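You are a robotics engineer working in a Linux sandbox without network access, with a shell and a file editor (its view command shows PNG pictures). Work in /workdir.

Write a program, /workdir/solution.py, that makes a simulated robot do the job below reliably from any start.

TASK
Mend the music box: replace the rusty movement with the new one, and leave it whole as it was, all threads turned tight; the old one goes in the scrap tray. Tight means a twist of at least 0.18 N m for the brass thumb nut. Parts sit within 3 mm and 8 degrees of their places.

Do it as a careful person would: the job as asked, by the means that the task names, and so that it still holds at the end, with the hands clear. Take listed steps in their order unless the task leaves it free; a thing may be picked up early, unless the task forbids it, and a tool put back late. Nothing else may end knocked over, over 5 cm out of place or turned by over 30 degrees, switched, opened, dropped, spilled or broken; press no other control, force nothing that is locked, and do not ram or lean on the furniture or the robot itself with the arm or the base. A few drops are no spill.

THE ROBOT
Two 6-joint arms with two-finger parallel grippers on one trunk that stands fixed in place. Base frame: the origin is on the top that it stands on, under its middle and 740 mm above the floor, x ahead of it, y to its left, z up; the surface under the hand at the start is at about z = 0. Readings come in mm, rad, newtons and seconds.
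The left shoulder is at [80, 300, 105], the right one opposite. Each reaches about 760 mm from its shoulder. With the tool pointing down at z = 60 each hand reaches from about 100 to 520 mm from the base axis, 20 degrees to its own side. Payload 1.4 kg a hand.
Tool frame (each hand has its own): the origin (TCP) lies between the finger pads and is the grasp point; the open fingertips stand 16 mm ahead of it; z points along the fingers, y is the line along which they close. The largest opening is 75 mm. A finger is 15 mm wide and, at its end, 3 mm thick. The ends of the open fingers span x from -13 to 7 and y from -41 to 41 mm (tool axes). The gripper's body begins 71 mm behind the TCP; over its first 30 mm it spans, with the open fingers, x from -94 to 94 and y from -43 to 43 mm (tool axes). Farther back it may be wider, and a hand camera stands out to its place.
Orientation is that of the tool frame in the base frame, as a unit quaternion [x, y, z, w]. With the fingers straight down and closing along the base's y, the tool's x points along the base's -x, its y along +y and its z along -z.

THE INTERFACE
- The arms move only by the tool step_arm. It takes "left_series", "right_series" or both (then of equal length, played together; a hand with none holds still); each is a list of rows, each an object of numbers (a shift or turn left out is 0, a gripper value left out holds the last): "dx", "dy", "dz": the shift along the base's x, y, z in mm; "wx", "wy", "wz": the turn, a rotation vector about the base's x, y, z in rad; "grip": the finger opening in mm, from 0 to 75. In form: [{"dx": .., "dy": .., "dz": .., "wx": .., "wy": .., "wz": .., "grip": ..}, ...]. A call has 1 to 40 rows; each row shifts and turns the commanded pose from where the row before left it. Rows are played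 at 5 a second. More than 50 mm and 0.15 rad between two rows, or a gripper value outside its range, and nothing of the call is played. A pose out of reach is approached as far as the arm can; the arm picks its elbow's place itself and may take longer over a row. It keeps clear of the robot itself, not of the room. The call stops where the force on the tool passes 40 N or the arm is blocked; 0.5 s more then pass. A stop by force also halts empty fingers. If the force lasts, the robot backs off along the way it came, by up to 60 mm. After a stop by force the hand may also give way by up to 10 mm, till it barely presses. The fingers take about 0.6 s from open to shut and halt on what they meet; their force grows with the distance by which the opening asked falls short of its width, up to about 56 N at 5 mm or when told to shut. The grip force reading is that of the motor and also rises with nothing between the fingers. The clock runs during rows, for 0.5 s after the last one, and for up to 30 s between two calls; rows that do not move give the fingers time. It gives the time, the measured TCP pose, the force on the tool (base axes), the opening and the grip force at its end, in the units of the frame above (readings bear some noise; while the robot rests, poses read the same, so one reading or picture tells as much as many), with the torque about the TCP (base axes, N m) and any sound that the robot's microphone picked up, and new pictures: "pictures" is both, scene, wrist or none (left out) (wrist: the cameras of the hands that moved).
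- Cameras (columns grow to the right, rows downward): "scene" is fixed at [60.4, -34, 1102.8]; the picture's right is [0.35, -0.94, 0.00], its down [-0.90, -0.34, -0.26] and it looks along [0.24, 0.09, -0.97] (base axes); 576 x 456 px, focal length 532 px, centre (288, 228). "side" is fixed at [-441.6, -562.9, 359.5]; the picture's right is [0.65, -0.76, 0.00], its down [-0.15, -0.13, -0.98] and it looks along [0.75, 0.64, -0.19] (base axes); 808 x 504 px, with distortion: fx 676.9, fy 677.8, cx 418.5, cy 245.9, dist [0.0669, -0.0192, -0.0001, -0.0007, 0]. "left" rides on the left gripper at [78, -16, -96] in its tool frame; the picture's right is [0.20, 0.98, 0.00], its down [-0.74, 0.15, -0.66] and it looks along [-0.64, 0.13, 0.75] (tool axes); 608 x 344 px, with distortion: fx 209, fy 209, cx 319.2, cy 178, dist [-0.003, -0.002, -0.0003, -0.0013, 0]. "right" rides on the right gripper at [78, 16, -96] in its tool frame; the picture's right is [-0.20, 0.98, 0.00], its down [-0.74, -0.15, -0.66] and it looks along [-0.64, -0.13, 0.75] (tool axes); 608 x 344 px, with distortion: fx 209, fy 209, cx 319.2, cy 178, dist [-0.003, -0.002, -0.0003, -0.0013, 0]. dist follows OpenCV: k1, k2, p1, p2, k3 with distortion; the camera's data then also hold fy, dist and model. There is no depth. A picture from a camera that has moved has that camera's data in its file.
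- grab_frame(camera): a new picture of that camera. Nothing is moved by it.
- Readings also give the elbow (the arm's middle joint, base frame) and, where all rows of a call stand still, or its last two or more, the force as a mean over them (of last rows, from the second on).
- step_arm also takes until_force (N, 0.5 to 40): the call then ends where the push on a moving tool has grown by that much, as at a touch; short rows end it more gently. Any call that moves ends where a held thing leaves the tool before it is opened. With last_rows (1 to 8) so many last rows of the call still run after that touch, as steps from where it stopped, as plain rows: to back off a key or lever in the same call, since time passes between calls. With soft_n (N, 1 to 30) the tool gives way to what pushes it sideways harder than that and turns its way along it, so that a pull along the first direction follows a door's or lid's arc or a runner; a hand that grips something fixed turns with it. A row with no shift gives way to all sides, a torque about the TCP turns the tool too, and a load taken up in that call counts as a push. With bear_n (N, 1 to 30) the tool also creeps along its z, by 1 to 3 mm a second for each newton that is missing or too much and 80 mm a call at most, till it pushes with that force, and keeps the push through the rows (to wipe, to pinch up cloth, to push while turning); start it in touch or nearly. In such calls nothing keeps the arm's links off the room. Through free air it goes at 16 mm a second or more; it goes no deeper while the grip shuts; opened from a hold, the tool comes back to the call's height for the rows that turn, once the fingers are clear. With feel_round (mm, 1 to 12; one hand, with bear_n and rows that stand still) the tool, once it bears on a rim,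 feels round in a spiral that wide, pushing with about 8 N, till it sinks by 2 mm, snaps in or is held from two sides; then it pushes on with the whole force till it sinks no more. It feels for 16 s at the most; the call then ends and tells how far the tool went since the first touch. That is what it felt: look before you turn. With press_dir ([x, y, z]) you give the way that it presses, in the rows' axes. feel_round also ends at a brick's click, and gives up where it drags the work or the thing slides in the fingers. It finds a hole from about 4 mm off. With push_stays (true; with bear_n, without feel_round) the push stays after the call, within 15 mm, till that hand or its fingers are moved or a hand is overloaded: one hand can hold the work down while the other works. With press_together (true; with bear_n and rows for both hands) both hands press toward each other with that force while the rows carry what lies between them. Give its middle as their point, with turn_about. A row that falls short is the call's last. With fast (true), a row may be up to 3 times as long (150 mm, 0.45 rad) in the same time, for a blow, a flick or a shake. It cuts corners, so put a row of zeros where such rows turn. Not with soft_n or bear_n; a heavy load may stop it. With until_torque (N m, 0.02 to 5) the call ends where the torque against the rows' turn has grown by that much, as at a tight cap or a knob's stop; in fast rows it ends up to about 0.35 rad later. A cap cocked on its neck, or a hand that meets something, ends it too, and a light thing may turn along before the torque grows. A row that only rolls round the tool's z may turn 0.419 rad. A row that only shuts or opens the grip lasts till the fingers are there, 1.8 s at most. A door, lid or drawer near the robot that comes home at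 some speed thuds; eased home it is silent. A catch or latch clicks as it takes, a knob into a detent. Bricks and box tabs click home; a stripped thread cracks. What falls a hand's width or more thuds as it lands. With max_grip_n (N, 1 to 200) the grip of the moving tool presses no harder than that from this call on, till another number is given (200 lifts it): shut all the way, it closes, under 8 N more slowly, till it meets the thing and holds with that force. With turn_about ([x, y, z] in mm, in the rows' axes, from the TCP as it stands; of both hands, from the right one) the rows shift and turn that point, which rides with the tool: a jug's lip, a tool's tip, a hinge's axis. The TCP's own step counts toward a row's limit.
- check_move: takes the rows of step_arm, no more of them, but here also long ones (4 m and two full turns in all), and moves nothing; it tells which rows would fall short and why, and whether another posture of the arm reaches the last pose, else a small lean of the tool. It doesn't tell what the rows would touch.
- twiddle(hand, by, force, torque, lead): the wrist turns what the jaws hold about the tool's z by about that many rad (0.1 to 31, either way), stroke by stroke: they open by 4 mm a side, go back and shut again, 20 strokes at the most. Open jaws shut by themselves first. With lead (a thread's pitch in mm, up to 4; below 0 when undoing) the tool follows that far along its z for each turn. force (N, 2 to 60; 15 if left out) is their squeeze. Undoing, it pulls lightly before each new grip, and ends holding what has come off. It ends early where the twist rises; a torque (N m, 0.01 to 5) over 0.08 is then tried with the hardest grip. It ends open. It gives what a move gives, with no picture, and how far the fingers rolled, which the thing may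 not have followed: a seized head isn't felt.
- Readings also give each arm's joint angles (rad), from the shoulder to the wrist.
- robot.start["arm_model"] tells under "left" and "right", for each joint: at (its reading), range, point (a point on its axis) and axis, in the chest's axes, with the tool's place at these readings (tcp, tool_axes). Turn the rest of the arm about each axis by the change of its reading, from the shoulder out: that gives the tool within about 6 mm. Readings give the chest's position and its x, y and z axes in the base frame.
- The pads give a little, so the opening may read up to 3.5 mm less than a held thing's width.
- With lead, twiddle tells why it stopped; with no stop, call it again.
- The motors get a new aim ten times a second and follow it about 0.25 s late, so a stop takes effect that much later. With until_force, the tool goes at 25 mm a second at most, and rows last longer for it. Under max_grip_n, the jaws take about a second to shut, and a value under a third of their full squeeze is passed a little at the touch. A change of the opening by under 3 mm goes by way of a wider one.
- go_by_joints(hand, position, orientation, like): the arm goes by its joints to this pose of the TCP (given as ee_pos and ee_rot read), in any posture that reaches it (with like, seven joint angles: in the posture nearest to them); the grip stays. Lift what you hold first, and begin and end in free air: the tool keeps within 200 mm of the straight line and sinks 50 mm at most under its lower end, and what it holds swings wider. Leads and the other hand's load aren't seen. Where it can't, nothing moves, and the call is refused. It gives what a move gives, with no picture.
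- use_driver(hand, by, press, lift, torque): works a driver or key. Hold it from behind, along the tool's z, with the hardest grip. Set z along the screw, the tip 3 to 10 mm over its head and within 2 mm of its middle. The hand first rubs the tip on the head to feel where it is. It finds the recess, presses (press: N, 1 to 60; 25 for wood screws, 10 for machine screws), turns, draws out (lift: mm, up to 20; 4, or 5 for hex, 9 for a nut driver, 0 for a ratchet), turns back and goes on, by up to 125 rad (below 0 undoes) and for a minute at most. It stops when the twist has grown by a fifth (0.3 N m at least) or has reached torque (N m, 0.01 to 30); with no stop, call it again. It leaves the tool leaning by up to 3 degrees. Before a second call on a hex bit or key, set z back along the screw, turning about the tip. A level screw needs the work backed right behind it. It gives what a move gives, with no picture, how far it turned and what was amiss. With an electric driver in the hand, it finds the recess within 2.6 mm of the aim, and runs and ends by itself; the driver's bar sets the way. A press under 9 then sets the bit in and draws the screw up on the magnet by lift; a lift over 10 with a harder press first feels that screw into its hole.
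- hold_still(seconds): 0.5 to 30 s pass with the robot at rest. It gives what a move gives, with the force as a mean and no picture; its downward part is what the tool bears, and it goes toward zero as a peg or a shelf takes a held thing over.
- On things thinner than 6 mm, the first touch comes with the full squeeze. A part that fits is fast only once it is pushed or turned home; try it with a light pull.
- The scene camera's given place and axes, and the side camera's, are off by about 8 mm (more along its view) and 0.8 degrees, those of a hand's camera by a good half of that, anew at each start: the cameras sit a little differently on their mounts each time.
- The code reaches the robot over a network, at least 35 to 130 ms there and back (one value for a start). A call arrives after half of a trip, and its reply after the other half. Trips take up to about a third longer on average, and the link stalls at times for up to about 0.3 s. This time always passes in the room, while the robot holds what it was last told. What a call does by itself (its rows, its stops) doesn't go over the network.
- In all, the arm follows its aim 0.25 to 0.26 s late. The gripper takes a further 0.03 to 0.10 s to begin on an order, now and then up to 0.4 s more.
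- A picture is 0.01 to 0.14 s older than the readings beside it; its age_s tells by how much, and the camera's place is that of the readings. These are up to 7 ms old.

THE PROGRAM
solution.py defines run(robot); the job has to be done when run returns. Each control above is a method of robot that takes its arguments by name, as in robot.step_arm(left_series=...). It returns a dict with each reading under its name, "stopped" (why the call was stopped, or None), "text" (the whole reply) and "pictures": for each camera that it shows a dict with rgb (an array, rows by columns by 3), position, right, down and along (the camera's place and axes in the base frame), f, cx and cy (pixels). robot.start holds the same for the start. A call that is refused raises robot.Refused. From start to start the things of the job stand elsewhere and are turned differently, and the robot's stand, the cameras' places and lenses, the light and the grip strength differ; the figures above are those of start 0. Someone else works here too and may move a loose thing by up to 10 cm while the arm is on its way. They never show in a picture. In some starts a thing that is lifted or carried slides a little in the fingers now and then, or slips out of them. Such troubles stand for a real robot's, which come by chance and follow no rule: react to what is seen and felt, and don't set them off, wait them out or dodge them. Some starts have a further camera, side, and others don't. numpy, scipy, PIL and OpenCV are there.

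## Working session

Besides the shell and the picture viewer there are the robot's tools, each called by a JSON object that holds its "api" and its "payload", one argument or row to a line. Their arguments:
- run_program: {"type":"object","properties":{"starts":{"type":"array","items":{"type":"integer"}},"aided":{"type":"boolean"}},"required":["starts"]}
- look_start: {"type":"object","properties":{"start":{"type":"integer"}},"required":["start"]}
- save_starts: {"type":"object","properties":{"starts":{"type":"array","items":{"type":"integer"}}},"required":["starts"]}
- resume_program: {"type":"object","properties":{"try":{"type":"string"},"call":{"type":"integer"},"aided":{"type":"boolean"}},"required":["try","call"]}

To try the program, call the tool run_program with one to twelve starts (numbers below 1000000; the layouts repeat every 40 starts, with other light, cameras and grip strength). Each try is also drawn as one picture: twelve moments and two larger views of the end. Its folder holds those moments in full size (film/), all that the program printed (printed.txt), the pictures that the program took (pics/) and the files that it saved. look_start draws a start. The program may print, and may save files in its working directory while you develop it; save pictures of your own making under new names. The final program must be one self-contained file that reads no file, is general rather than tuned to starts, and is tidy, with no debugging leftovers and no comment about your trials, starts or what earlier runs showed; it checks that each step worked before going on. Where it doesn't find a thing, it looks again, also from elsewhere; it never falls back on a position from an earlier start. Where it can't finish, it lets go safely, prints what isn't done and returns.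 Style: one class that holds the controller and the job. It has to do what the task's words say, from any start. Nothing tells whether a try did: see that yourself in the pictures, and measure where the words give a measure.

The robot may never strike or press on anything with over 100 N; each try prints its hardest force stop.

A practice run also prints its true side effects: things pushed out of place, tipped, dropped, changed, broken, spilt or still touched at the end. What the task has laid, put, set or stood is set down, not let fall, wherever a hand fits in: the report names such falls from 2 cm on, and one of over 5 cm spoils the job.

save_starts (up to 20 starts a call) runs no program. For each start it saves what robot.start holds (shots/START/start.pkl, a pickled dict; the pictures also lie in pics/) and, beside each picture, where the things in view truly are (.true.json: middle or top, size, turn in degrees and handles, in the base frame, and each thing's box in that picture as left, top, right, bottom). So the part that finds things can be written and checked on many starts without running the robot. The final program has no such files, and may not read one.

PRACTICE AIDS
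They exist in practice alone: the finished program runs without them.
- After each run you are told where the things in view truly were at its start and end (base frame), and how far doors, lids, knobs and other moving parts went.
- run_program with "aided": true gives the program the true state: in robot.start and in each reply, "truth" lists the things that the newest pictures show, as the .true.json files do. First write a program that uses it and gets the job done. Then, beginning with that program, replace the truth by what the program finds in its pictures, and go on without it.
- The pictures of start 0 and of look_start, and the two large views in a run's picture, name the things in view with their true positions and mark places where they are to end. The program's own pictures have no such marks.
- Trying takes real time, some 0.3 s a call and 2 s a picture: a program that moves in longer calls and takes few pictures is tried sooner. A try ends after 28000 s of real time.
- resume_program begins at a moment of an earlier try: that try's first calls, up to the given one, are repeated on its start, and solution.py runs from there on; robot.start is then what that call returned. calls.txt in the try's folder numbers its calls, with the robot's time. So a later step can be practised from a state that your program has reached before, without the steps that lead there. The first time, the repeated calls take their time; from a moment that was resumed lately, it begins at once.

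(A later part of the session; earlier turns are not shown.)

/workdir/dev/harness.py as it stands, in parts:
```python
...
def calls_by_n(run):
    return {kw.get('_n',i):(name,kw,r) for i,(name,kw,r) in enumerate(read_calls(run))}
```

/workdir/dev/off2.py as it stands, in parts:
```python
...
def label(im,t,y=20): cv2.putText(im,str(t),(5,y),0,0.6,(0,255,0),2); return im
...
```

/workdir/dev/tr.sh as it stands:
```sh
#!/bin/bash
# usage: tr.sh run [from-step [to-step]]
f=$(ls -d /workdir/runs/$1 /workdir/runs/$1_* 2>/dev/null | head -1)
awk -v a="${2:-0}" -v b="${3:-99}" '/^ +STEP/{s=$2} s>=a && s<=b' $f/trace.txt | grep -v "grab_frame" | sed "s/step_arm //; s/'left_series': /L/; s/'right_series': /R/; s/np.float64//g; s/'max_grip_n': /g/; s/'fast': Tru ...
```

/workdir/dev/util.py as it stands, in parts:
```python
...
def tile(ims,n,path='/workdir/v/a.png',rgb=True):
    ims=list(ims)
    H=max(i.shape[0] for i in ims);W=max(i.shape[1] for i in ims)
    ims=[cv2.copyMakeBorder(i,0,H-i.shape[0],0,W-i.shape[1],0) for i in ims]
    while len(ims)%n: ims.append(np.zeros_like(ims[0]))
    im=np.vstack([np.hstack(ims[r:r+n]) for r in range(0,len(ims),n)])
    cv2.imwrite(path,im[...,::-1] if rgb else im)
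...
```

```bash
cd /workdir; sed -n 1,290p src/e_job.py
```

```text
    # ------------------------------------------------------------ planning

    def seat(self, name):
        parent, frame = SEATS[name][:2]
        return self.spindle if parent == "spindle" else parent, frame

    def play_of(self, name):
        play = SEATS[name][2]
        return [play, play, 0.2, 0.003, 0.003, 0.001 if kind(name) in ROUND else play / 40]

    def goals(self, name, base):
        """The poses that put a part in the tray or in its place on the box, the one that it had first."""
        if base == "tray":
            return [self.at("tray") @ upright(UP * 4, n * np.pi / 2) for n in range(4)]
        parent, frame = self.seat(name)
        return [self.at(parent) @ frame @ upright(UP * 0, n * np.pi / 12) for n in range(24 if kind(name) in ROUND else 1)]

    def efforts(self, hand, name, tools, base=None):
        """How awkward each of these tool poses is for taking or leaving a part on a base; infinite if it can't be."""
        arm, known, keys = self.arms[hand], {}, [(np.round(tool, 2) + 0).tobytes() for tool in tools]
        obstacles, points = self.obstacles(hand, [name, base])[1:], hand_points(GRIPS[kind(name)][1])
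        lift = SEATS[name][3][0] + 4 if base == "board" else 25
        for key, tool in dict(zip(keys, tools)).items():
            known[key], lean = np.inf, np.pi - tilt(tool)
            low = self.reach(hand, tool) if base != "board" or lean < 0.3 else None
            high = None if low is None else self.reach(hand, raised(tool, lift), 0.15)
            if high is not None:
                room = gap(apply(np.array([raised(tool, by) for by in (0, lift, 60)]), points), obstacles)
                strain = np.linalg.norm(turn_of(forward(arm, high + self.offset(hand))[0] @ inv(tool)))
                if room > -1:
                    known[key] = (0.1 / min(self.slack(hand, low), self.slack(hand, high), 0.5) + 10 * strain + 3 * lean
                                  + 0.4 * max(-2 - apply(tool, points)[:, 2].min(), 0)
                                  + 12 / np.clip(room, 1, 30) + max(6 - room, 0) + max(190 - radius(arm, tool[:3, 3]), 0) / 25)
        return [known[key] for key in keys]

    def leaving(self, hand, name, base, grasps):
        """For each grasp and each goal, the effort of leaving a part there; dish and cone are best turned as they were."""
        tools = [goal @ grasp for grasp in grasps for goal in self.goals(name, base)]
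        costs = np.reshape(self.efforts(hand, name, tools, base), (len(grasps), -1))
        costs[:, 1:] += name in ("dish", "cone")
        return costs

    def clear_of_body(self, hand, tool):
        """Asks the robot about poses near an arm's foot."""
        arm = self.arms[hand]
        if radius(arm, tool[:3, 3]) > 215:
            return True
        out = bearing(arm, tool[:3, 3])
        way = [self.joints[hand]] + [self.reach(hand, frame, 0.3, 0.0) for frame in (
            pointing(arm["foot"] + toward(out) * 260 + UP * 140, out), raised(tool, 60), pose(-4 * toward(out) - 4 * UP) @ tool)]
        if any(joints is None for joints in way):
            return False
        path = sum((self.between(hand, a, b, 130) for a, b in zip(way, way[1:])), [])
        poses = [self.aim[hand]] + [forward(arm, joints)[0] for joints in path]
        rows = [rows_between(a, b, 100)[0] for a, b in zip(poses, poses[1:])]
        short = self.robot.check_move(**{hand + "_series": rows}).get(hand + " hand would fall short", "")
        return str(len(rows)) not in short.split("(")[0].replace(",", " ").split()

    def grasps(self, name, base, goal_base):
        """Each hand's ways to hold a part, with the effort of leaving it at its goal so held; RELAY if it can't."""
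        yaws = (-np.pi / 2, np.pi / 2) if name == "cover" else np.arange(24) * np.pi / 12
        leans = (0, 0.25, 0.5) if kind(name) == "movement" and base != "board" else (0,)
        if base != "board" and self.root(name) == name and self.at(name)[2, 3] > 5:
            leans = (0, 0.25, 0.5, -0.25, -0.5)
        point = np.subtract(GRIPS[kind(name)][0], PADS[:3, 3])
        grasps, ways = [pointing(point, yaw, lean) @ inv(PADS) for yaw in yaws for lean in leans], {}
        for hand in HANDS:
            later = self.leaving(hand, name, goal_base, grasps).min(1) if goal_base else np.zeros(len(grasps))
            ways[hand] = list(zip(np.minimum(later, RELAY) + 0.3 * (hand != self.active), grasps))
        return ways

    def options(self, name, frame, base, ways):
        """The ways to take a part at a pose, best first: (effort, hand, grasp)."""
        options = [(cost + later, hand, grasp) for hand in HANDS for (later, grasp), cost in zip(
            ways[hand], self.efforts(hand, name, [frame @ grasp for _, grasp in ways[hand]], base)) if cost < np.inf]
        return sorted(options, key=lambda option: option[0])

    def base(self, name):
        """What a thing is on, other than the bare table."""
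        if self.root(name) != name:
            return self.root(name)
        under = [other for other in ("tray", "mat") if other in self.frames and other != name]
        return next((other for other in under if gap(apply(self.at(name), POINTS[name]), [self.thing(other)]) < 1), None)

    def choose(self, name, goal_base):
        base = self.base(name)
        for _, hand, grasp in self.options(name, self.at(name), base, self.grasps(name, base, goal_base)):
            if self.clear_of_body(hand, self.at(name) @ grasp):
                return hand, grasp
        raise RuntimeError("no hand can get at the " + name)

    def free_spot(self, hand, name, goal_base):
        """A pose on the table for the part in the hand. With a goal, it is one from which some hand can take the part
        there; without, it leaves the ground between the arms free."""
        arm, here, grasp = self.arms[hand], self.at(name), inv(self.frames[name])
        target = self.goals(name, goal_base)[0] if goal_base else here

        def detour(place):
            shared = 0 if goal_base else max(500 - max(radius(other, place) for other in self.arms.values()), 0)
            return (np.linalg.norm(place - here[:3, 3]) + np.linalg.norm(place - target[:3, 3])
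                    + 4 * max(abs(radius(arm, place) - 290) - 50, 0) + 8 * shared)

        ways = {other: [way for way in found if way[0] < RELAY]
                for other, found in self.grasps(name, None, goal_base).items()}
        things, mat = self.obstacles(hand, ["mat"])[2:], [self.thing(mat) for mat in self.frames if mat == "mat"]
        best, tried = (np.inf, None), 0
        for place in sorted(grid(np.arange(110, 460, 25), np.arange(-425, 551, 25), [0]), key=detour):
            if not 200 < radius(arm, place) < 450 or gap(place, things) < 50:
                continue
            frames = [upright(place, heading(here) + n * np.pi / 8) for n in range(16)]
            frames = [frame for frame in frames for points in [apply(frame, POINTS[name])]
                      if gap(points, things) > 30 and gap(points, mat) > 12 and -460 < points[:, 1].min() < 500]
            costs = np.add(self.efforts(hand, name, [frame @ grasp for frame in frames]),
                           [0.1 * abs(wrap(heading(frame) - heading(here))) + 0.05 * tried for frame in frames])
            for cost, frame in sorted(zip(costs, frames), key=lambda entry: entry[0])[:8:2]:
                if cost < best[0] and goal_base:
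                    cost += min([option[0] for option in self.options(name, frame, None, ways)], default=np.inf)
                if cost < best[0]:
                    best = cost, frame
            tried += best[0] < np.inf
            if tried > 20 or tried > 4 and best[0] < (4 if goal_base else 2):
                break
        if best[1] is None:
            raise RuntimeError("there is no free spot for the " + name)
        return best[1]

    # ------------------------------------------------------------ finding loose things

    def find(self, camera, view, name, centre, reach, fallen):
        """Looks for a thing again near a centre. One that lies in its place on the box rides on the box again."""
        yaws = [0] if kind(name) in ROUND else np.arange(16) * np.pi / 8 if name in SEATS and name != "cover" else np.arange(-1.5, 1.6, 0.12)
        if not self.spot(camera, view, name, SHAPES[name], centre, reach, heading(self.at(name)) + np.array(yaws),
                         0.4 if camera in HANDS else 0.35, fallen and name in SEATS):
            return False
        self.unsure.add(name)
        if camera in HANDS:
            if self.measure(camera, view, name) < SEEN:
                return False
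            self.unsure.discard(name)
        if name in SEATS and self.root(self.seat(name)[0]) == "board":
            parent, seat = self.seat(name)
            off = step_of(inv(seat) @ self.relative(name, parent)[0])
            if np.hypot(*off[:2]) < 4 and off[2] < SEATS[name][3][0] and np.hypot(*off[3:5]) < 0.25:
                self.attach(name, parent, [0] * 6)
        return True

    def confirm(self, hand, name):
        """Checks with the hand's camera that a loose thing is where it is taken to be, and finds it anew if not."""
        before = self.at(name)
        if name in self.unsure:
            self.look(hand)
        elif self.look(hand, name)[name] > SEEN + 0.1:
            return True
        for reach in (25, 130):
            if self.find(hand, self.view, name, before[:3, 3], (reach, reach), True):
                return np.abs(step_of(inv(before) @ self.at(name)) / [10, 10, 10, 0.2, 0.2, 0.25]).max() < 1
        self.enter(name, None, before, [5, 5, 3, 0.07, 0.07, 0.07])
        self.search(name)
        return False

    def search(self, name):
        """Looks for a thing that isn't where it was: from close by and from several sides, then with the fixed cameras."""
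        hand, last = self.active, self.at(name)[:3, 3]
        self.lost.add(name)
        self.attach(name, None, [0] * 6)
        if not self.held(hand):
            self.jaws(hand, 75)
        for swing in (0, 1.2, -1.2):
            if self.peek(hand, last, swing, 40, 150):
                self.look(hand)
                if self.find(hand, self.view, name, last, (110, 110), True):
                    return self.lost.discard(name)
        self.park(hand)
        views = {camera: self.picture(camera) for camera in ("scene", "side") if camera + " camera" in self.frames}
        for centre, reach, fallen in ((last, (130, 130), True), ((260, 0, 0), (280, 520), False)):
            if any(self.find(camera, view, name, centre, reach, fallen) for camera, view in views.items()):
                return self.lost.discard(name)
        raise RuntimeError("the %s can't be found" % name)

    # ------------------------------------------------------------ taking and leaving parts

    def above(self, name):
        """How far the tool has to rise from its grasp of a part for the fingertips to be well over it."""
        return SHAPES[name]["high"][2] - GRIPS[kind(name)][0][2] + TIP + 14

    def approach(self, hand, name, grasp):
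        """Brings the open fingers round a part. Tells whether it was still where the grasp was planned."""
        loose = self.root(name) == name
        self.travel(hand, raised(self.at(name) @ grasp, self.above(name) + 15 * loose), GRIPS[kind(name)][1], 0.5)
        if loose and not self.confirm(hand, name):
            return False
        if not loose:
            self.look(hand)
        goal = self.at(name) @ grasp
        self.slide(hand, raised(goal, self.above(name)), goal, lean=0.5, free=True)
        if self.look(hand, *[name] * loose)[name] < 0.7 * SEEN and loose:
            self.unsure.add(name)
            return False
        self.settle(hand, self.at(name) @ grasp, 1.5, 3)
        return True

    def grip(self, hand, name, force=None):
        """Closes the fingers on a part; a little higher or lower if they meet something wider or narrower."""
        _, opening, usual, width = GRIPS[kind(name)]
        for _ in range(3):
            excess = self.jaws(hand, 0, force or usual) - width
            if abs(excess) < 3:
                return
            self.jaws(hand, opening)
            self.slide(hand, raised(self.at(hand), 3 * np.sign(excess)), lean=0.2)
        raise RuntimeError("the fingers didn't close on the " + name)

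    def gripping(self, hand, name):
        width = GRIPS[kind(name)][3]
        return self.now[hand + "_grip_force"] > 5 and (4 if kind(name) in TAPERED else width - 3) < self.opening(hand) < width + 3

    def hold(self, hand, name):
        """Takes a gripped part as riding in the hand, midway between the fingers and flat on their pads."""
        self.attach(name, hand, [0.4, 0.4, 0.4, 0.01, 0.01, 0.01])
        frame, point = self.frames[name], np.subtract(GRIPS[kind(name)][0], PADS[:3, 3])
        across = frame[1, :3] * ((1, 0, 0) if name == "cover" else (1, 1, 0))
        square = Rotation.align_vectors([(0, 1, 0)], [frame[:3, :3] @ unit(across)])[0].as_matrix()
        self.frames[name] = pose(apply(frame, point) * (1, 0, 1), square @ frame[:3, :3]) @ pose(-point)

    def take_up(self, name, goal_base):
        """Takes a part into the hand that suits it best; a flat one with the fingertips down on what it lies on."""
        if kind(name) == "nut" and self.root(name) == "board":
            return self.unscrew(name)
        self.use(self.choose(name, goal_base)[0])
        hand, grasp = self.choose(name, goal_base)
        self.use(hand)
        if self.approach(hand, name, grasp):
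            seated = self.root(name) == "board"
            self.grip(hand, name)
            if kind(name) in FLAT:
                self.jaws(hand, self.opening(hand) + 3.3)
                depth = (inv(self.at(name)) @ self.at(hand))[2, 3] - TIP
                self.slide(hand, self.at(hand) @ pose(UP * (np.clip(depth, 0, 8) + 2)), pace=3)
                self.grip(hand, name)
            self.hold(hand, name)
            self.slide(hand, raised(self.at(hand), SEATS[name][3][0] + 5 if seated else 20), lean=0.3)
            self.loosen("case", np.multiply([0.4, 0.4, 0, 0, 0, 0.004], seated))
            self.check_grip(hand, name)

    def check_grip(self, hand, name):
        """Sees how the part lies in the fingers now."""
        if not self.gripping(hand, name):
            raise RuntimeError("the %s is not in the fingers" % name)
        self.look(hand)

    def release(self, hand, name, parent):
        self.jaws(hand, min(GRIPS[kind(name)][3] + 14, 75))
        self.attach(name, parent, [0.8, 0.8, 1, 0.03, 0.03, 0.001 if kind(name) in ROUND else 0.03])

    def set_down(self, hand, name, goal):
        """Lowers the part in the hand until it stands, lets go and rises."""
        self.travel(hand, raised(goal, 15) @ inv(self.frames[name]), lean=0.3)
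        self.check_grip(hand, name)
        for depth in (6, 10, 14):
            self.slide(hand, raised(goal, -depth) @ inv(self.frames[name]), pace=4, lean=0.2)
            if self.at(name)[2, 3] - goal[2, 3] > 3 - depth:
                break
        self.release(hand, name, None)
        self.know(name, None, upright((*self.at(name)[:2, 3], goal[2, 3]), heading(self.at(name))),
                  [np.inf, np.inf, 0.05, 0.002, 0.002, np.inf])
        self.slide(hand, raised(self.at(hand), self.above(name)), pace=10, lean=0.5)
        if self.look(hand, name)[name] < SEEN:
            self.unsure.add(name)

    def fit(self, hand, name, goal):
        """Lowers the part in the hand into its place on the box, lets go and sees that it sits."""
        parent, seat = self.seat(name)
        local = inv(self.at(parent)) @ goal
        mouths, floor = SEATS[name][3], THREAD * (kind(name) == "nut")

        def over(by, shift=(0, 0, 0), yaw=0.0):
            return pose(shift) @ raised(self.at(parent) @ local, by) @ upright(UP * 0, yaw) @ inv(self.frames[name])

        def height():
            return (inv(local) @ self.relative(name, parent)[0])[2, 3]

        self.travel(hand, over(mouths[0] + 14), lean=0.4)
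        self.check_grip(hand, name)
        for mouth in mouths:
            self.slide(hand, over(max(height() - 3, mouth + 5)), over(mouth + 5), lean=0.3, free=True)
            self.check_grip(hand, name)
            for shift in PROBES:
                self.settle(hand, over(mouth + 3.5, shift), 0.6)
                if not any(shift):
```

```bash
cd /workdir; sed -n 291,560p src/e_job.py
```

```text
                    self.check_grip(hand, name)
                    self.settle(hand, over(mouth + 3.5), 0.6)
                self.slide(hand, over(mouth - 9, shift), pace=2, lean=0.3)
                if height() < mouth - 3:
                    break
                self.slide(hand, over(mouth + 5, shift), lean=0.3)
            else:
                raise RuntimeError("the %s doesn't go in" % name)
        self.slide(hand, raised(self.at(hand), floor - 4 - height()), pace=4, lean=0.3)
        for attempt in range(4):
            if height() < floor + leeway(name)[1] and (attempt or name != "cover"):
                break
            hops = [over(floor + 1.5 + 3.5 * (-1) ** n, toward(0.9 * n + attempt) * 2.5, 0.02 * np.sin(0.6 * n + attempt))
                    for n in range(10)]
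            self.slide(hand, *hops, over(floor - 3 - attempt), pace=8, lean=0.3)
        self.release(hand, name, parent)
        self.slide(hand, raised(self.at(hand), self.above(name)), pace=8, lean=0.5)
        self.loosen("case", [0.4, 0.4, 0, 0, 0, 0.004])
        self.inspect(hand, name, raised(local, floor))

    def inspect(self, hand, name, seat):
        """Sees that a part sits at this pose on what bears it, also from other sides if it shows badly or seems off."""
        parent, most = self.parent[name], leeway(name)
        for swing in (None, 1.2, -1.2):
            if swing is None or self.peek(hand, self.at(name)[:3, 3], swing, 60, 150):
                merit = self.look(hand, name)[name]
                off = step_of(inv(seat) @ self.frames[name])
                off = np.array([np.hypot(*off[:2]), off[2], np.hypot(*off[3:5])])
                if merit > SEEN and (off < most).all():
                    break
        if (off > most).any():
            raise RuntimeError("the %s doesn't sit in its place" % name)
        self.know(name, parent, seat, self.play_of(name)[:5] + [np.inf])

    def deliver(self, hand, name, base):
        """Takes the part in the hand to the tray or the box, or failing that nearer to it. Tells whether it got there."""
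        costs = self.leaving(hand, name, base, [inv(self.frames[name])])[0] if base else [np.inf]
        if min(costs) > RELAY:
            self.set_down(hand, name, self.free_spot(hand, name, base))
            return base is None
        goal = min(zip(costs, self.goals(name, base)),
                   key=lambda entry: entry[0] + 0.1 * abs(wrap(heading(entry[1]) - heading(self.at(name)))))[1]
        if base == "board":
            self.fit(hand, name, goal)
            return True
        local = inv(self.at("tray")) @ goal
        self.travel(hand, raised(goal, 40) @ inv(self.frames[name]), lean=0.4)
        if not self.confirm(hand, "tray"):
            return False
        self.set_down(hand, name, self.at("tray") @ local)
        return True

    def bring(self, name, base=None):
        """Brings a part to the box, the tray or a free spot on the table, whatever goes wrong on the way."""
        setbacks = 0
        for _ in range(24):
            hand = self.root(name)
            try:
                if name in self.lost or (not self.gripping(hand, name) if hand in HANDS else setbacks > 1):
                    setbacks = 0
                    self.search(name)
                elif hand not in HANDS:
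                    self.take_up(name, base)
                    setbacks *= self.root(name) not in HANDS
                elif setbacks > 1:
                    setbacks = 0
                    self.set_down(hand, name, self.free_spot(hand, name, base))
                elif self.deliver(hand, name, base):
                    return
            except (RuntimeError, ValueError, self.robot.Refused) as setback:
                print("Trying again:", setback)
                setbacks += 1
        raise RuntimeError("the %s couldn't be moved" % name)

    # ------------------------------------------------------------ the thumb nuts

    def swing(self, name):
        """The hand that can roll farthest round a nut, and the lowest and highest yaw of that roll."""
        place, best = apply(self.at("case") @ self.seat(name)[1], GRIPS["nut"][0]), (-np.inf, None, 0, 0)
        for hand, arm in self.arms.items():
            yaws = bearing(arm, place) + np.arange(-1.8, 1.81, 0.15)
            costs = self.efforts(hand, name, [pointing(place, yaw) for yaw in yaws], "board")
            for low in range(len(yaws)):
                for high in range(low + 5, len(yaws)):
                    worth = yaws[high] - yaws[low] - 0.3 * max(costs[low:high + 1]) - 0.1 * (hand != self.active)
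                    best = max(best, (worth, hand, yaws[low], yaws[high]), key=lambda entry: entry[0])
        if best[1] is None:
            raise RuntimeError("no hand can turn the " + name)
        return best[1:]

    def come_to(self, name, end):
        """Brings a hand round a nut at one end of its roll: 0 for the lowest yaw, 1 for the highest."""
        self.use(self.swing(name)[0])
        hand, *ends = self.swing(name)
        self.use(hand)
        self.approach(hand, name, inv(self.at(name)) @ pointing(apply(self.at(name), GRIPS["nut"][0]), ends[end]))
        return hand, *ends

    def roll(self, hand, name, start, end, lift=0.0, gripped=True, **options):
        """Rolls the hand round a nut from one yaw to another; a gripped nut follows its thread."""
        place, rise = apply(self.at(name), GRIPS["nut"][0]), gripped * (end - start) / (2 * np.pi) * PITCH
        n = int(abs(end - start) / 0.3) + 1
        path = [self.reach(hand, pointing(place + UP * (rise + lift) * share, start + (end - start) * share), 0.1, 0.0)
                for share in np.arange(1, n + 1) / n]
        if any(joints is None for joints in path):
            raise RuntimeError("the roll round the %s is out of reach" % name)
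        whole = self.play(hand, path, fast=n > 1, free=not gripped, **options)
        self.frames[name] = raised(self.frames[name], rise * whole)
        return whole

    def regrip(self, hand, name, yaw, force=None):
        """Lets go of a nut, rolls round it to a yaw and grips it again."""
        self.jaws(hand, 36)
        out = bearing(self.arms[hand], self.at(name)[:3, 3])
        self.roll(hand, name, out + wrap(heading(self.at(hand)) + np.pi - out), yaw, gripped=False, rest=1)
        if force:
            self.settle(hand, pointing(apply(self.at(name), GRIPS["nut"][0]), yaw), 1.0, 2)
        self.grip(hand, name, force)

    def unscrew(self, name):
        """Turns a nut to just short of its thread's end, then off."""
        hand, low, high = self.come_to(name, 0)
        self.grip(hand, name, 200)
        for stroke in range(int(self.wound[name] / (high - low)) + 6):
            angle, whole = self.wound[name] / max(np.ceil(self.wound[name] / (high - low)), 1), False
            if angle > 0.01:
                whole = self.roll(hand, name, low, low + angle, 1.0, **(dict(until_torque=0.25) if stroke else {}))
                self.wound[name] -= angle * whole
            last = not whole or self.wound[name] < 0.01
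            self.regrip(hand, name, low + BACK * last)
            if last:
                if self.comes_off(hand, name, low, min(low + 3 * BACK, high)):
                    return
                self.regrip(hand, name, low)
        raise RuntimeError("the %s doesn't come off" % name)

    def comes_off(self, hand, name, low, high):
        """Turns a nut back a little, as it locks if it has caught the thread anew, then on and up. Tells whether it is free."""
        self.roll(hand, name, low + BACK, low)
        seat, grasp, level = self.frames[name], self.relative(name, hand)[0], self.at(hand)[2, 3]

        def rise(by):
            self.slide(hand, raised(self.at(hand), level + by - self.at(hand)[2, 3]), pace=4, lean=0.3)

        if self.roll(hand, name, low, high, 6.0, until_torque=0.25):
            self.frames[name] = inv(self.at("case")) @ self.at(hand) @ grasp
            self.hold(hand, name)
            rise(12)
            if self.case_stands(hand, name):
                rise(22)
                self.check_grip(hand, name)
                return True
        rise(-1)
        self.enter(name, "case", seat, self.play_of(name))
        return False

    def case_stands(self, hand, name):
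        """Whether a picture suits the case standing on its board better than hanging from this nut."""
        view, side, merits = self.picture(hand), np.sign(self.seat(name)[1][1, 3]), []
        self.loosen("case", [0.5, 0.5, 0, 0, 0, 0.005])
        self.measure(hand, view, "board")
        standing, edge = self.frames["case"], pose((0, -side * SHAPES["case"]["high"][1], 0))
        for angle in (0.07, 0.048, 0):
            self.frames["case"] = standing @ edge @ pose(axes=turn((side * angle, 0, 0))) @ inv(edge)
            merits.append(sum(fit[3] for part in ("case", "cover", self.spindle) if (fit := self.match(hand, view, part))))
        return merits[-1] >= max(merits)

    def tighten(self, name):
        """Runs a nut down its stud with a light grip, then tightens it by small steps with the hardest."""
        hand, low, high = self.come_to(name, 1)
        running, seat = [], self.seat(name)[1]
        self.grip(hand, name)
        for _ in range(int((TURNS + 2) * 2 * np.pi / (high - low)) + 1):
            if not self.roll(hand, name, high, low, until_torque=0.15):
                break
            running.append(self.now[hand + "_wrist_torque"][2])
            self.frames[name][2, 3] = max(self.frames[name][2, 3], seat[2, 3])
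            self.regrip(hand, name, high)
        self.regrip(hand, name, high, 200)
        twist, idle = 0.0, np.median(running or [0.1])
        for yaw in np.arange(high, max(low, high - 2.0), -0.08):
            self.roll(hand, name, yaw, yaw - 0.08, rest=2)
            twist = max(twist, self.now[hand + "_wrist_torque"][2] - idle)
            if twist > TIGHT:
                break
        self.jaws(hand, 40)
        self.slide(hand, raised(self.at(hand), self.above(name)), pace=8, lean=0.5)
        self.loosen("case", [0.6, 0.6, 0, 0, 0, 0.006])
        self.loosen(name, [0, 0, 1.5, 0, 0, 0])
        self.look(hand)
        if twist < 0.22 or self.frames[name][2, 3] > seat[2, 3] + 2:
            raise RuntimeError("the %s isn't tight" % name)

    # ------------------------------------------------------------ the job

    def prepare(self):
        missing = self.survey({camera: view_of(picture) for camera, picture in self.robot.start["pictures"].items()
                               if camera == "scene"})
        for hand in HANDS:
            self.park(hand)
        if missing:
            missing = self.survey({camera: self.picture(camera) for camera in ("scene", "side") if camera + " camera" in self.frames})
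        if set(missing) - {"mat", "leaflet"}:
            raise RuntimeError("not found: " + ", ".join(missing))

    def fasten(self, name):
        """Tightens a nut; if that fails twice, it is taken off and put on afresh."""
        for attempt in range(4):
            try:
                return self.tighten(name)
            except (RuntimeError, ValueError, self.robot.Refused) as setback:
                print("Trying again:", setback)
                self.jaws(self.active, GRIPS["nut"][1])
            if attempt == 1:
                risen = self.frames[name][2, 3] - self.seat(name)[1][2, 3]
                self.wound[name] = max(TURNS - risen / PITCH - 1, 0) * 2 * np.pi
                self.bring(name, "board")
        raise RuntimeError("the %s couldn't be tightened" % name)

    def renew(self):
        self.bring("new movement", "board")
        self.spindle = "new movement"

    def steps(self):
        nuts, step = ["left nut", "right nut"], functools.partial
        return ([("find the things", self.prepare)]
                + [("take off the " + name, step(self.bring, name)) for name in ["cone", "dish"] + nuts + ["cover"]]
                + [("scrap the rusty movement", step(self.bring, "rusty movement", "tray")),
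                   ("fit the new movement", self.renew), ("fit the cover", step(self.bring, "cover", "board"))]
                + [pair for name in nuts[::-1] for pair in (("fit the " + name, step(self.bring, name, "board")),
                                                            ("tighten the " + name, step(self.fasten, name)))]
                + [("fit the " + name, step(self.bring, name, "board")) for name in ("dish", "cone")]
                + [("clear the hands", lambda: self.park(self.active))])

    def give_up(self):
        """Sets down what a hand still holds and takes the hand away."""
        hand = self.active
        try:
            name = hand and self.held(hand)
            if name and self.gripping(hand, name):
                self.set_down(hand, name, self.free_spot(hand, name, None))
            if hand:
                self.jaws(hand, 75)
                self.park(hand)
        except (RuntimeError, ValueError, self.robot.Refused) as setback:
            print("The hand couldn't be cleared:", setback)

    def mend(self):
        steps = self.steps()
        for number, (_, step) in enumerate(steps):
            try:
                step()
            except (RuntimeError, ValueError, self.robot.Refused) as setback:
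                self.give_up()
                print("Stopped, as %s. Not done: %s." % (setback, "; ".join(label for label, _ in steps[number:])))
                return
        print("The music box is mended.")
```

```bash
cd /workdir; cat dev/off2.py; cat dev/wrap.py; cat dev/build.sh; cat dev/sum.sh; cat dev/sub.py; ls dev; ls runs | tail -30
```

```text
import sys, os, json, pickle, glob, time; sys.path.insert(0,'/workdir/dev')
for f in sorted(glob.glob('/workdir/src/[a-c]_*.py')): exec(compile(open(f).read(),f,'exec'))
open('/tmp/cls.py','w').write(open('/workdir/src/d_ctl.py').read()+open('/workdir/src/e_job.py').read())
for f in ('/tmp/cls.py','/workdir/dev/harness.py'): exec(compile(open(f).read(),f,'exec'))
from util import tile, zoom
def label(im,t,y=20): cv2.putText(im,str(t),(5,y),0,0.6,(0,255,0),2); return im
def start_of(s): return pickle.load(open(f'/workdir/shots/{s}/start.pkl','rb'))
def truth_of(s):
    T={}
    for f in glob.glob(f'/workdir/shots/{s}/pics/*.true.json'):
        for t in json.load(open(f))['things']: T[t['name']]=t
    return T
def draw(view,things,others=(),k=2,im=None,clear=1.0):
    if im is None: im=cv2.resize(np.clip(view['rgb'],0,255).astype(np.uint8),None,fx=k,fy=k,interpolation=cv2.INTER_CUBIC)
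    for i,(b,f) in enumerate(things):
        m=outline(view,b,f,list(things[:i])+list(things[i+1:])+list(others),2.5,clear)
        for u in pixels(view,apply(f,m['points'])): cv2.circle(im,tuple(((u+0.5)*k-0.5).round().astype(int)),1 if k>2 else 0,(0,255,0),-1)
    return im

def _wrap(name,after):
    f=getattr(Mender,name)
    def g(self,*a,**k):
        r=f(self,*a,**k); after(self,r,*a,**k); return r
    setattr(Mender,name,g)
TN={'case':'music box case','cover':'pale wooden cover','dish':'silver ring dish','cone':'pink ring cone','tray':'scrap tray','mat':'blue parts mat'}
def _short(n): return n.replace(' movement','').replace('left ','L').replace('right ','R')
def _look(m,r,hand,*names):
    R=m.robot; b=inv(m.at('board')); hn=m.held(hand)
    R.say('look',' '.join('%s %.2f'%(_short(n),q) for n,q in r.items() if q),'| tool',apply(b,m.at(hand)[:3,3]).round(1),*( ['held',apply(b,m.at(hn)[:3,3]).round(1),'in hand',m.frames[hn][:3,3].round(1),'tilt %.1f'%np.degrees(tilt(m.at(hn)))] if hn else []))
    T=R.truth; c=[t for t in T if t['name']==TN['case']]
    want=[n for n in ([hn] if hn else [])+list(names)]
    for n in want:
        R.say('truth',_short(n),[(t['centre'],t['yaw'],t.get('tilt'),t['foot_top_z'][0]) for t in T if t['name']==TN.get(n,'brass thumb nut' if 'nut' in n else n)],'est',m.at(n)[:3,3].round(1),'%.0f'%np.degrees(heading(m.at(n))),'board',m.at('board')[:2,3].round(1))
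    R.snap(m,'look')
_wrap('look',_look)
_wrap('settle',lambda m,r,h,goal,*a,**k: m.robot.say('settled',np.array(m.miss(h,m.line(h,goal,goal,1,0.3)[0]))*[1,1,57]))
_wrap('spot',lambda m,r,cam,view,name,*a: m.robot.say('spot',cam,name,r,hunt.last,*([m.at(name)[:3,3].round(),'%.0f tilt %.0f'%(np.degrees(heading(m.at(name))),np.degrees(tilt(m.at(name))))] if r else []),'truth',[(t['centre'],t['yaw'],t.get('tilt')) for t in m.robot.truth if t['name']==TN.get(name,'brass thumb nut' if 'nut' in name else name)]))
_wrap('choose',lambda m,r,name,gb: m.robot.say('choose',name,r[0],'yaw %.2f'%wrap(heading(m.at(name)@r[1])+np.pi),'lean %.2f'%(np.pi-tilt(r[1]))))
_wrap('free_spot',lambda m,r,*a: m.robot.say('free spot',r[:3,3],'%.2f'%heading(r)))
_wrap('swing',lambda m,r,*a: m.robot.say('swing',r))
_wrap('calibrate',lambda m,r,h: m.robot.say('calibrated',np.degrees(m.state[SLOT[h]]),m.at('board')[:2,3]))
_wrap('search',lambda m,r,n: m.robot.say('FOUND',n,'on',m.parent[n]))
_hunt=hunt
def hunt(*a,**k):
    t=time.process_time(); r=_hunt(*a,**k); hunt.last='score %.2f cpu %.0f'%(r[0],time.process_time()-t); return r
_insp=Mender.inspect
def _inspect(m,hand,name,seat):
    k=m.know; m.know=lambda *a: (m.robot.say('inspected',name,step_of(inv(seat)@m.frames[name])*[1,1,1,57,57,57]),k(*a))
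    try: _insp(m,hand,name,seat)
    except RuntimeError: m.robot.say('OFF',name,step_of(inv(seat)@m.frames[name])*[1,1,1,57,57,57]); raise
    finally: del m.know
Mender.inspect=_inspect
_print=print
def print(*a,**k):
    _print(*a,**k)
    if 'file' not in k and Rec.last: Rec.last.say('PRINT',*a)
def develop(robot,resume=None,stop=None):
    first=0; t0=time.time()
    if resume:
        n,tag,d=[s for s in read_snaps(resume[0]) if s[0]==resume[1] and s[1].startswith('step')][-1]; robot=Rec(robot,n0=n); m=revive(d,robot); first=int(tag.split()[1])
    else: robot=Rec(robot); m=Mender(robot)
    for i,(label,step) in enumerate(m.steps()):
        if i<first: continue
        if i==stop: break
        robot.say('STEP',i,label,'call',robot.n,'t',m.now['t'],'real %.0f cpu %.0f'%(time.time()-t0,time.process_time())); robot.snap(m,'step %d'%i)
        try: step()
        except Exception: robot.say('FAILED',traceback.format_exc()); print('FAILED',label); return
    robot.say('DONE',m.now['t'],'real %.0f cpu %.0f'%(time.time()-t0,time.process_time())); robot.snap(m,'step %d'%i)
#!/bin/bash
# usage: build.sh "args of develop"
cd /workdir; (cat src/[a-e]_*.py dev/harness.py dev/wrap.py; echo "def run(robot): develop(robot,$1)") > solution.py; python3 -m py_compile solution.py
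#!/bin/bash
# one line a run, with every setback
for d in /workdir/runs/$1*; do echo "$(basename $d): $(grep -a 'DONE' $d/trace.txt | sed 's/^ *//') $(grep -a STEP $d/trace.txt | tail -1 | sed 's/^ *//')"; cut -c1-200 $d/printed.txt | sort | uniq -c | head -8; grep -a "^[A-Za-z]*Error" $d/trace.txt | cut -c1-200; done
def sub(p,*pairs):
    p='/workdir/src/'+{'a':'a_geo','b':'b_see','c':'c_model','d':'d_ctl','e':'e_job','f':'f_run'}[p]+'.py'; s=open(p).read()
    for a,b in zip(pairs[::2],pairs[1::2]):
        assert s.count(a)==1,(p,a,s.count(a)); s=s.replace(a,b)
    open(p,'w').write(s)
def cut(p,start,end,new):
    p='/workdir/src/'+{'a':'a_geo','b':'b_see','c':'c_model','d':'d_ctl','e':'e_job','f':'f_run'}[p]+'.py'; s=open(p).read()
    assert s.count(start)==1,(start,s.count(start)); i=s.index(start); j=s.index(end,i+1) if end else len(s); open(p,'w').write(s[:i]+new+s[j:])
base.py
build.sh
buildx.sh
ctl.py
dry.py
ex1.py
ex10.py
ex11.py
ex12.py
ex2.py
ex3.py
ex4.py
ex5.py
ex6.py
ex7.py
ex8.py
ex9.py
exlib.py
exp.py
f.pkl
g.pkl
g2.pkl
geo.py
harness.py
inhand.py
merits.py
model.py
off.py
off2.py
old
s006_140.pkl
show.py
sub.py
sum.sh
tr.sh
util.py
views.pkl
vis.py
wrap.py
zbias.py
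016_start38
017_start0
017_start12
017_start17
017_start2
017_start28
017_start3
017_start30
017_start9
018_start12
019_start12
020_start12
020_start28
020_start3
020_start9
021_start3
022_start3
023_start3
024_start3
024_start30
024_start44
024_start45
024_start46
024_start47
024_start48
024_start50
024_start51
024_start53
024_start54
024_start55
```

```bash
cd /workdir; cat dev/harness.py; cat dev/show.py; cat dev/exp.py; cat dev/buildx.sh; W=220 dev/tr.sh 024_start46 452 480
```

```text
import pickle, time, glob, os, traceback
np.set_printoptions(precision=2, suppress=True, linewidth=220)
class Rec:
    """Development only: logs every call, and replays the first calls of an earlier try."""
    last=None
    def __init__(s, robot, replay=None, upto=10**9, folder='.', n0=0):
        Rec.last=s; s._r=robot; s.truth=[]; s.n=n0; s.calls=[]; s.m=None; s.snaps=open(folder+'/snaps.pkl','wb'); s.old=[]; s.upto=upto; s.folder=folder
        s.Refused=getattr(robot,'Refused',KeyError); s.f=open(folder+'/trace.txt','w'); s.t0=time.time(); s.out=open(folder+'/calls.pkl','wb')
        if replay: s.old=read_calls(replay); s.start=s.old[0][2]
        else: s.start=robot.start
        s._keep('start',{},s.start)
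    def _keep(s,name,kw,res):
        r=res
        if isinstance(res,dict) and res.get('pictures'):
            r=dict(res,pictures={c:dict(p,rgb=cv2.imencode('.png',np.asarray(p['rgb']),[cv2.IMWRITE_PNG_COMPRESSION,1])[1]) for c,p in res['pictures'].items()})
        if s._r is not None: pickle.dump((name,dict(kw,_n=s.n),r),s.out); s.out.flush()
    def snap(s,m,tag=''):
        d={k:v for k,v in m.__dict__.items() if k not in('robot','view') and not callable(v)}; d['now']={k:v for k,v in d['now'].items() if k not in('pictures',)}
        pickle.dump((s.n,tag,d),s.snaps); s.snaps.flush()
    def say(s,*a): print('   ',*a,file=s.f,flush=True)
    def __getattr__(s,name):
        def call(**kw):
            s.n+=1
            if s.n<len(s.old) and s.n<=s.upto:
                nm,k0,res=s.old[s.n]
                if nm!=name: s.say('REPLAY MISMATCH',s.n,nm,name); raise SystemExit('replay mismatch at %d %s %s'%(s.n,nm,name))
            elif s._r is None: raise SystemExit('end of replay')
            else:
                try: res=getattr(s._r,name)(**kw)
                except s.Refused as e: res={'refused':str(e),'text':'REFUSED '+str(e)}
            s._keep(name,kw,res); s.truth=res.get('truth') or s.truth
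            h='left' if 'left_series' in kw or kw.get('hand')=='left' or kw.get('camera')=='left' else 'right'
            k={a:(len(b) if a.endswith('series') else b) for a,b in kw.items()}
            extra=[l for l in res['text'].split('\n') if not l.startswith(('left_','right_','t:','chest')) and 'joints allow' not in l]
            if name!='grab_frame' and h+'_ee_pos' in res: print(s.n,name,k,'t',res['t'],res[h+'_ee_pos'],'F',res[h+'_ft_force'],'T',res[h+'_wrist_torque'],'g',res[h+'_grip_width'],res[h+'_grip_force'],res.get('stopped') or '',*extra,file=s.f,flush=True)
            else: print(s.n,name,k,*([] if name=='grab_frame' else extra),file=s.f,flush=True)
            if 'refused' in res: raise s.Refused(res['refused'])
            return res
        return call
def read_calls(run):
    out=[]
    with open(min(glob.glob('/workdir/runs/%s*/calls.pkl'%run),key=len),'rb') as f:
        while True:
            try: name,kw,r=pickle.load(f)
            except EOFError: break
            if isinstance(r,dict):
                for p in (r.get('pictures') or {}).values(): p['rgb']=cv2.imdecode(p['rgb'],1)
            out.append((name,kw,r))
    return out
def read_snaps(run):
    out=[]
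    with open(min(glob.glob('/workdir/runs/%s*/snaps.pkl'%run),key=len),'rb') as f:
        while True:
            try: out.append(pickle.load(f))
            except EOFError: return out
def revive(d,robot=None):
    m=Mender.__new__(Mender)
    m.lost=set(); m.wound={n:TURNS*2*np.pi-0.3 for n in('left nut','right nut')}; m.__dict__.update(d); m.robot=robot
    return m
def calls_by_n(run):
    return {kw.get('_n',i):(name,kw,r) for i,(name,kw,r) in enumerate(read_calls(run))}
exec(open('/workdir/dev/off2.py').read())
def show(run,ns,k=2,cols=2,crop=None):
    C=calls_by_n(run); S=read_snaps(run); ims=[]
    for n in ns:
        d=[s for s in S if s[0]==n][0][2]; m=revive(d); name,kw,r=C[n]; cam=kw['camera']; v=view_of(r['pictures'][cam])
        sc=m.scenery(cam); im=draw(v,sc[2:],sc[:2],k=k)
        if crop: im=im[crop[1]*k:crop[3]*k,crop[0]*k:crop[2]*k].copy()
        ims.append(label(im,n))
    tile(ims,cols)
if __name__=='__main__' and len(sys.argv)>2:
    show(sys.argv[1],[int(a) for a in sys.argv[2:]],k=2,cols=1 if len(sys.argv)<5 else 2,crop=None if len(sys.argv)<5 else (120,0,520,344))

class Break(BaseException): pass
def replayed(robot,run,upto):
    """Replays a try's first calls (the last one a jaws or picture call) and gives the controller as it then was."""
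    robot=Rec(robot,replay=run,upto=upto); m=Mender(robot); take=m.take
    def hooked(r):
        take(r)
        if robot.n==upto: raise Break
        return r
    m.take=hooked
    try:
        for label,step in m.steps(): step()
    except Break: pass
    del m.take
    robot.snap(m,'break')
    return robot,m
def true_of(robot,hand,*words):
    r=robot.grab_frame(camera=hand)
    return [(t['name'].split()[-1],t['centre'][:2],t['yaw'],t.get('tilt'),t['foot_top_z'][0]) for t in r['truth'] if any(w in t['name'] for w in words)]
#!/bin/bash
# usage: buildx.sh experiment-file [source folder]
cd /workdir; cat ${2:-src}/[a-e]_*.py dev/harness.py dev/wrap.py dev/exp.py $1 > solution.py; python3 -m py_compile solution.py
```

```bash
cd /workdir; cat dev/tr.sh; grep -an "STEP" runs/024_start46/trace.txt | tail -3; grep -a "spot\|PRINT\|FOUND" runs/024_start46/trace.txt | cut -c1-200 | tail -30; ls runs/024_start46
```

```text
#!/bin/bash
# usage: tr.sh run [from-step [to-step]]
f=$(ls -d /workdir/runs/$1 /workdir/runs/$1_* 2>/dev/null | head -1)
awk -v a="${2:-0}" -v b="${3:-99}" '/^ +STEP/{s=$2} s>=a && s<=b' $f/trace.txt | grep -v "grab_frame" | sed "s/step_arm //; s/'left_series': /L/; s/'right_series': /R/; s/np.float64//g; s/'max_grip_n': /g/; s/'fast': True/fast/; s/; the commanded pose.*//" | cut -c1-${W:-230}
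569:    STEP 11 fit the left nut call 371 t 775.5 real 1115 cpu 91
608:    STEP 12 tighten the left nut call 389 t 801.1 real 1149 cpu 94
675:    STEP 13 fit the dish call 448 t 924.6 real 1297 cpu 96
    spot left dish True score 0.72 cpu 3 [388. 119.  19.] -74 tilt 55 truth [([276.0, 317.0, 6.0], -94.0, 0)]
    spot left dish True score 0.81 cpu 3 [366.  81.  52.] -85 tilt 65 truth [([276.0, 317.0, 6.0], -94.0, 0)]
    FOUND dish on None
    PRINT Trying again: no hand can get at the dish
    PRINT Trying again: no hand can get at the dish
    spot left dish True score 0.70 cpu 3 [368.  63.  42.] -97 tilt 67 truth [([276.0, 317.0, 6.0], -94.0, 0)]
    FOUND dish on None
    PRINT Trying again: no hand can get at the dish
    PRINT Trying again: no hand can get at the dish
    spot left dish True score 0.68 cpu 3 [333. 138.  76.] -89 tilt 11 truth [([276.0, 317.0, 6.0], -94.0, 0)]
    spot left dish True score 0.65 cpu 3 [338.  47.  51.] -74 tilt 72 truth [([276.0, 317.0, 6.0], -94.0, 0)]
    spot left dish True score 0.82 cpu 3 [323. 125.  51.] -84 tilt 68 truth [([276.0, 317.0, 6.0], -94.0, 0)]
    spot scene dish True score 0.83 cpu 3 [363.  81.  54.] -86 tilt 61 truth [([276.0, 317.0, 6.0], -94.0, 0)]
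    FOUND dish on None
    PRINT Trying again: no hand can get at the dish
    PRINT Trying again: no hand can get at the dish
    spot left dish True score 0.68 cpu 3 [368.  60.  40.] -98 tilt 66 truth [([276.0, 317.0, 6.0], -94.0, 0)]
    spot left dish True score 0.64 cpu 3 [336.  49.  46.] -97 tilt 65 truth [([276.0, 317.0, 6.0], -94.0, 0)]
    spot left dish True score 0.77 cpu 3 [324. 147.  49.] -96 tilt 66 truth [([276.0, 317.0, 6.0], -94.0, 0)]
    spot scene dish True score 0.88 cpu 3 [361.  80.  59.] -91 tilt 68 truth [([276.0, 317.0, 6.0], -94.0, 0)]
    FOUND dish on None
    PRINT Trying again: no hand can get at the dish
    PRINT Trying again: no hand can get at the dish
    spot left dish True score 0.67 cpu 3 [345.  54.  55.] -99 tilt 62 truth [([276.0, 317.0, 6.0], -94.0, 0)]
    FOUND dish on None
    spot right dish True score 0.65 cpu 1 [344.  74.  56.] -96 tilt 14 truth [([276.0, 317.0, 6.0], -94.0, 0)]
    spot left dish True score 0.66 cpu 1 [358.  69.  53.] -123 tilt 70 truth [([276.0, 317.0, 6.0], -94.0, 0)]
    spot right dish True score 0.76 cpu 1 [365.  88.  55.] -98 tilt 79 truth [([276.0, 317.0, 6.0], -94.0, 0)]
    PRINT Trying again: no hand can get at the dish
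    PRINT FAILED fit the dish
calls.pkl
calls.txt
film
film.png
pics
printed.txt
snaps.pkl
solution.py
trace.txt
```

```bash
cd /workdir; export OMP_NUM_THREADS=1 OPENBLAS_NUM_THREADS=1; sed -n 675,720p runs/024_start46/trace.txt | grep -v "^ *truth" | cut -c1-170; cat dev/util.py
```

```text
    STEP 13 fit the dish call 448 t 924.6 real 1297 cpu 96
    choose dish left yaw 1.32 lean 0.00
    choose dish left yaw 1.32 lean 0.00
449 step_arm {'left_series': 11} t 928.5 [279.2, 316.2, 55.2] F [-0.7, -0.6, 0.6] T [-0.01, 0.03, 0.0] g 72.4 0.0 
450 grab_frame {'camera': 'left'}
    look board 0.53 dish 0.32 | tool [-60.9 187.   56.8]
    spot left dish True score 0.55 cpu 0 [283. 324.  -0.] -90 tilt 0 truth [([279.0, 318.0, 6.0], -90.0, 0)]
451 step_arm {'left_series': 8} t 931.6 [282.2, 319.1, 20.1] F [-0.3, 0.3, 1.1] T [0.04, 0.02, 0.04] g 72.4 0.0 
452 grab_frame {'camera': 'left'}
    look board 0.52 dish 0.23 | tool [-57.9 190.3  21.4]
    settled [1.39 0.22 0.21]
453 step_arm {'left_series': 2, 'max_grip_n': 25} t 934.2 [282.2, 318.2, 20.1] F [-0.1, -1.5, -0.3] T [-0.02, 0.03, 0.05] g 52.4 25.9 
454 step_arm {'left_series': 2, 'max_grip_n': 200} t 935.7 [282.0, 318.0, 20.1] F [-0.3, 0.9, -0.5] T [0.01, -0.01, 0.03] g 56.2 0.1 
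455 step_arm {'left_series': 4} t 937.1 [281.5, 317.9, 16.3] F [0.6, 0.7, 5.7] T [0.08, 0.16, -0.02] g 56.2 0.0 
456 step_arm {'left_series': 2, 'max_grip_n': 25} t 938.4 [281.0, 317.4, 16.7] F [-1.0, 0.8, 0.6] T [-0.03, 0.02, -0.05] g 52.4 20.8 
457 step_arm {'left_series': 5} t 941.0 [279.8, 317.4, 38.2] F [-0.2, -0.2, -0.2] T [0.01, 0.02, 0.0] g 28.4 0.1 stopped in row 5 (left hand): the held thing left the too
    PRINT Trying again: a move ended early: stopped in row 5 (left hand): the held thing left the tool; the commanded pose is now the measured one
458 step_arm {'left_series': 2, 'max_grip_n': 200} t 942.4 [279.4, 317.2, 38.2] F [-0.1, 0.0, -0.2] T [0.03, -0.04, 0.02] g 75.0 0.1 
459 step_arm {'left_series': 18} t 946.6 [238.9, 313.4, 149.7] F [2.1, 0.9, 1.5] T [-0.01, 0.01, 0.01] g 75.0 0.1 
460 grab_frame {'camera': 'left'}
    look board 0.32 case 0.26 new 0.11 cover 0.53 Lnut 0.35 Rnut 0.58 | tool [-102.   185.2  152.2]
    spot left dish True score 0.68 cpu 2 [336. 192.  62.] -91 tilt 38 truth [([276.0, 317.0, 6.0], -94.0, 0)]
461 step_arm {'left_series': 15} t 953.1 [269.5, 280.8, 149.5] F [1.9, -0.9, 1.7] T [0.01, -0.01, -0.02] g 75.0 0.1 
462 grab_frame {'camera': 'left'}
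    look board 0.49 case 0.14 cover 0.54 Lnut 0.24 | tool [-72.5 151.6 151.5]
    spot left dish True score 0.67 cpu 2 [363. 221.  36.] -63 tilt 73 truth [([276.0, 317.0, 6.0], -94.0, 0)]
463 step_arm {'left_series': 25} t 961.1 [262.1, 354.3, 144.9] F [1.1, 1.3, 2.2] T [0.01, 0.01, 0.06] g 75.0 0.1 
464 grab_frame {'camera': 'left'}
    look board 0.38 cover 0.53 | tool [-78.  225.6 149. ]
    spot left dish True score 0.70 cpu 1 [295. 239.  27.] -65 tilt 48 truth [([276.0, 317.0, 6.0], -94.0, 0)]
465 step_arm {'left_series': 27} t 969.0 [186.6, 451.2, 147.7] F [0.0, -0.9, -0.5] T [0.0, 0.09, -0.05] g 75.0 0.0 
466 grab_frame {'camera': 'scene'}
467 grab_frame {'camera': 'side'}
    spot scene dish True score 0.81 cpu 2 [367. 189.  48.] -74 tilt 65 truth [([276.0, 317.0, 6.0], -94.0, 0)]
    FOUND dish on None
    PRINT Trying again: no hand can get at the dish
    PRINT Trying again: no hand can get at the dish
468 step_arm {'left_series': 2, 'max_grip_n': 200} t 974.9 [186.6, 451.1, 147.8] F [1.1, 0.8, 0.1] T [-0.02, -0.01, 0.0] g 75.0 0.1 
469 step_arm {'left_series': 13} t 978.2 [324.7, 197.1, 145.1] F [-1.9, 0.3, -1.3] T [-0.01, 0.01, -0.02] g 75.0 0.1 
470 grab_frame {'camera': 'left'}
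    look board 0.44 case 0.25 cover 0.48 Lnut 0.37 Rnut 0.38 | tool [-14.9  66.8 147.1]
    spot left dish True score 0.68 cpu 3 [336. 217.  36.] -39 tilt 70 truth [([276.0, 317.0, 6.0], -94.0, 0)]
471 step_arm {'left_series': 15} t 985.4 [337.8, 156.3, 149.1] F [1.9, -1.2, 0.1] T [-0.01, 0.03, 0.0] g 75.0 0.0 
472 grab_frame {'camera': 'left'}
import pickle, numpy as np, cv2, sys, glob, json
sys.path.insert(0,'/workdir/dev')
from base import *
def load(run): return pickle.load(open(glob.glob(f'/workdir/runs/{run}*/log.pkl')[0] if not run.endswith('.pkl') else run,'rb'))
def tile(ims,n,path='/workdir/v/a.png',rgb=True):
    ims=list(ims)
    H=max(i.shape[0] for i in ims);W=max(i.shape[1] for i in ims)
    ims=[cv2.copyMakeBorder(i,0,H-i.shape[0],0,W-i.shape[1],0) for i in ims]
    while len(ims)%n: ims.append(np.zeros_like(ims[0]))
    im=np.vstack([np.hstack(ims[r:r+n]) for r in range(0,len(ims),n)])
    cv2.imwrite(path,im[...,::-1] if rgb else im)
def zoom(im,c,k,size,grid=0):
    w,h=size
    M=np.array([[k,0,w/2-k*c[0]],[0,k,h/2-k*c[1]]],float); o=cv2.warpAffine(np.ascontiguousarray(im),M,(w,h),flags=cv2.INTER_CUBIC)
    if grid:
        for u in range(0,900,grid):
            X_=int(round(k*u+M[0,2])); Y_=int(round(k*u+M[1,2]))
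            if 0<=X_<w: cv2.line(o,(X_,0),(X_,8),(0,255,255)); cv2.putText(o,str(u),(X_+2,18),0,0.4,(0,255,255))
            if 0<=Y_<h: cv2.line(o,(0,Y_),(8,Y_),(0,255,255)); cv2.putText(o,str(u),(10,Y_+4),0,0.4,(0,255,255))
    return o
def proj(p,P):
    R=np.array([p['right'],p['down'],p['along']]); d=(np.atleast_2d(P)-p['position'])@R.T
    return np.c_[p['cx']+p['f']*d[:,0]/d[:,2],p['cy']+p['f']*d[:,1]/d[:,2]]
```

```bash
cd /workdir; export OMP_NUM_THREADS=1 OPENBLAS_NUM_THREADS=1; cat > /tmp/s.py <<'E'
exec(open('/workdir/dev/off2.py').read())
C=calls_by_n('024_start46')
ims=[label(np.ascontiguousarray(C[n][2]['pictures'][C[n][1]['camera']]['rgb']),n) for n in (450,460,462,464)]
C=calls_by_n('024_start47')
ims+=[label(np.ascontiguousarray(C[n][2]['pictures'][C[n][1]['camera']]['rgb']),n) for n in (252,322)]
tile(ims,2)
E
python3 /tmp/s.py
```

```text
(no output)
```

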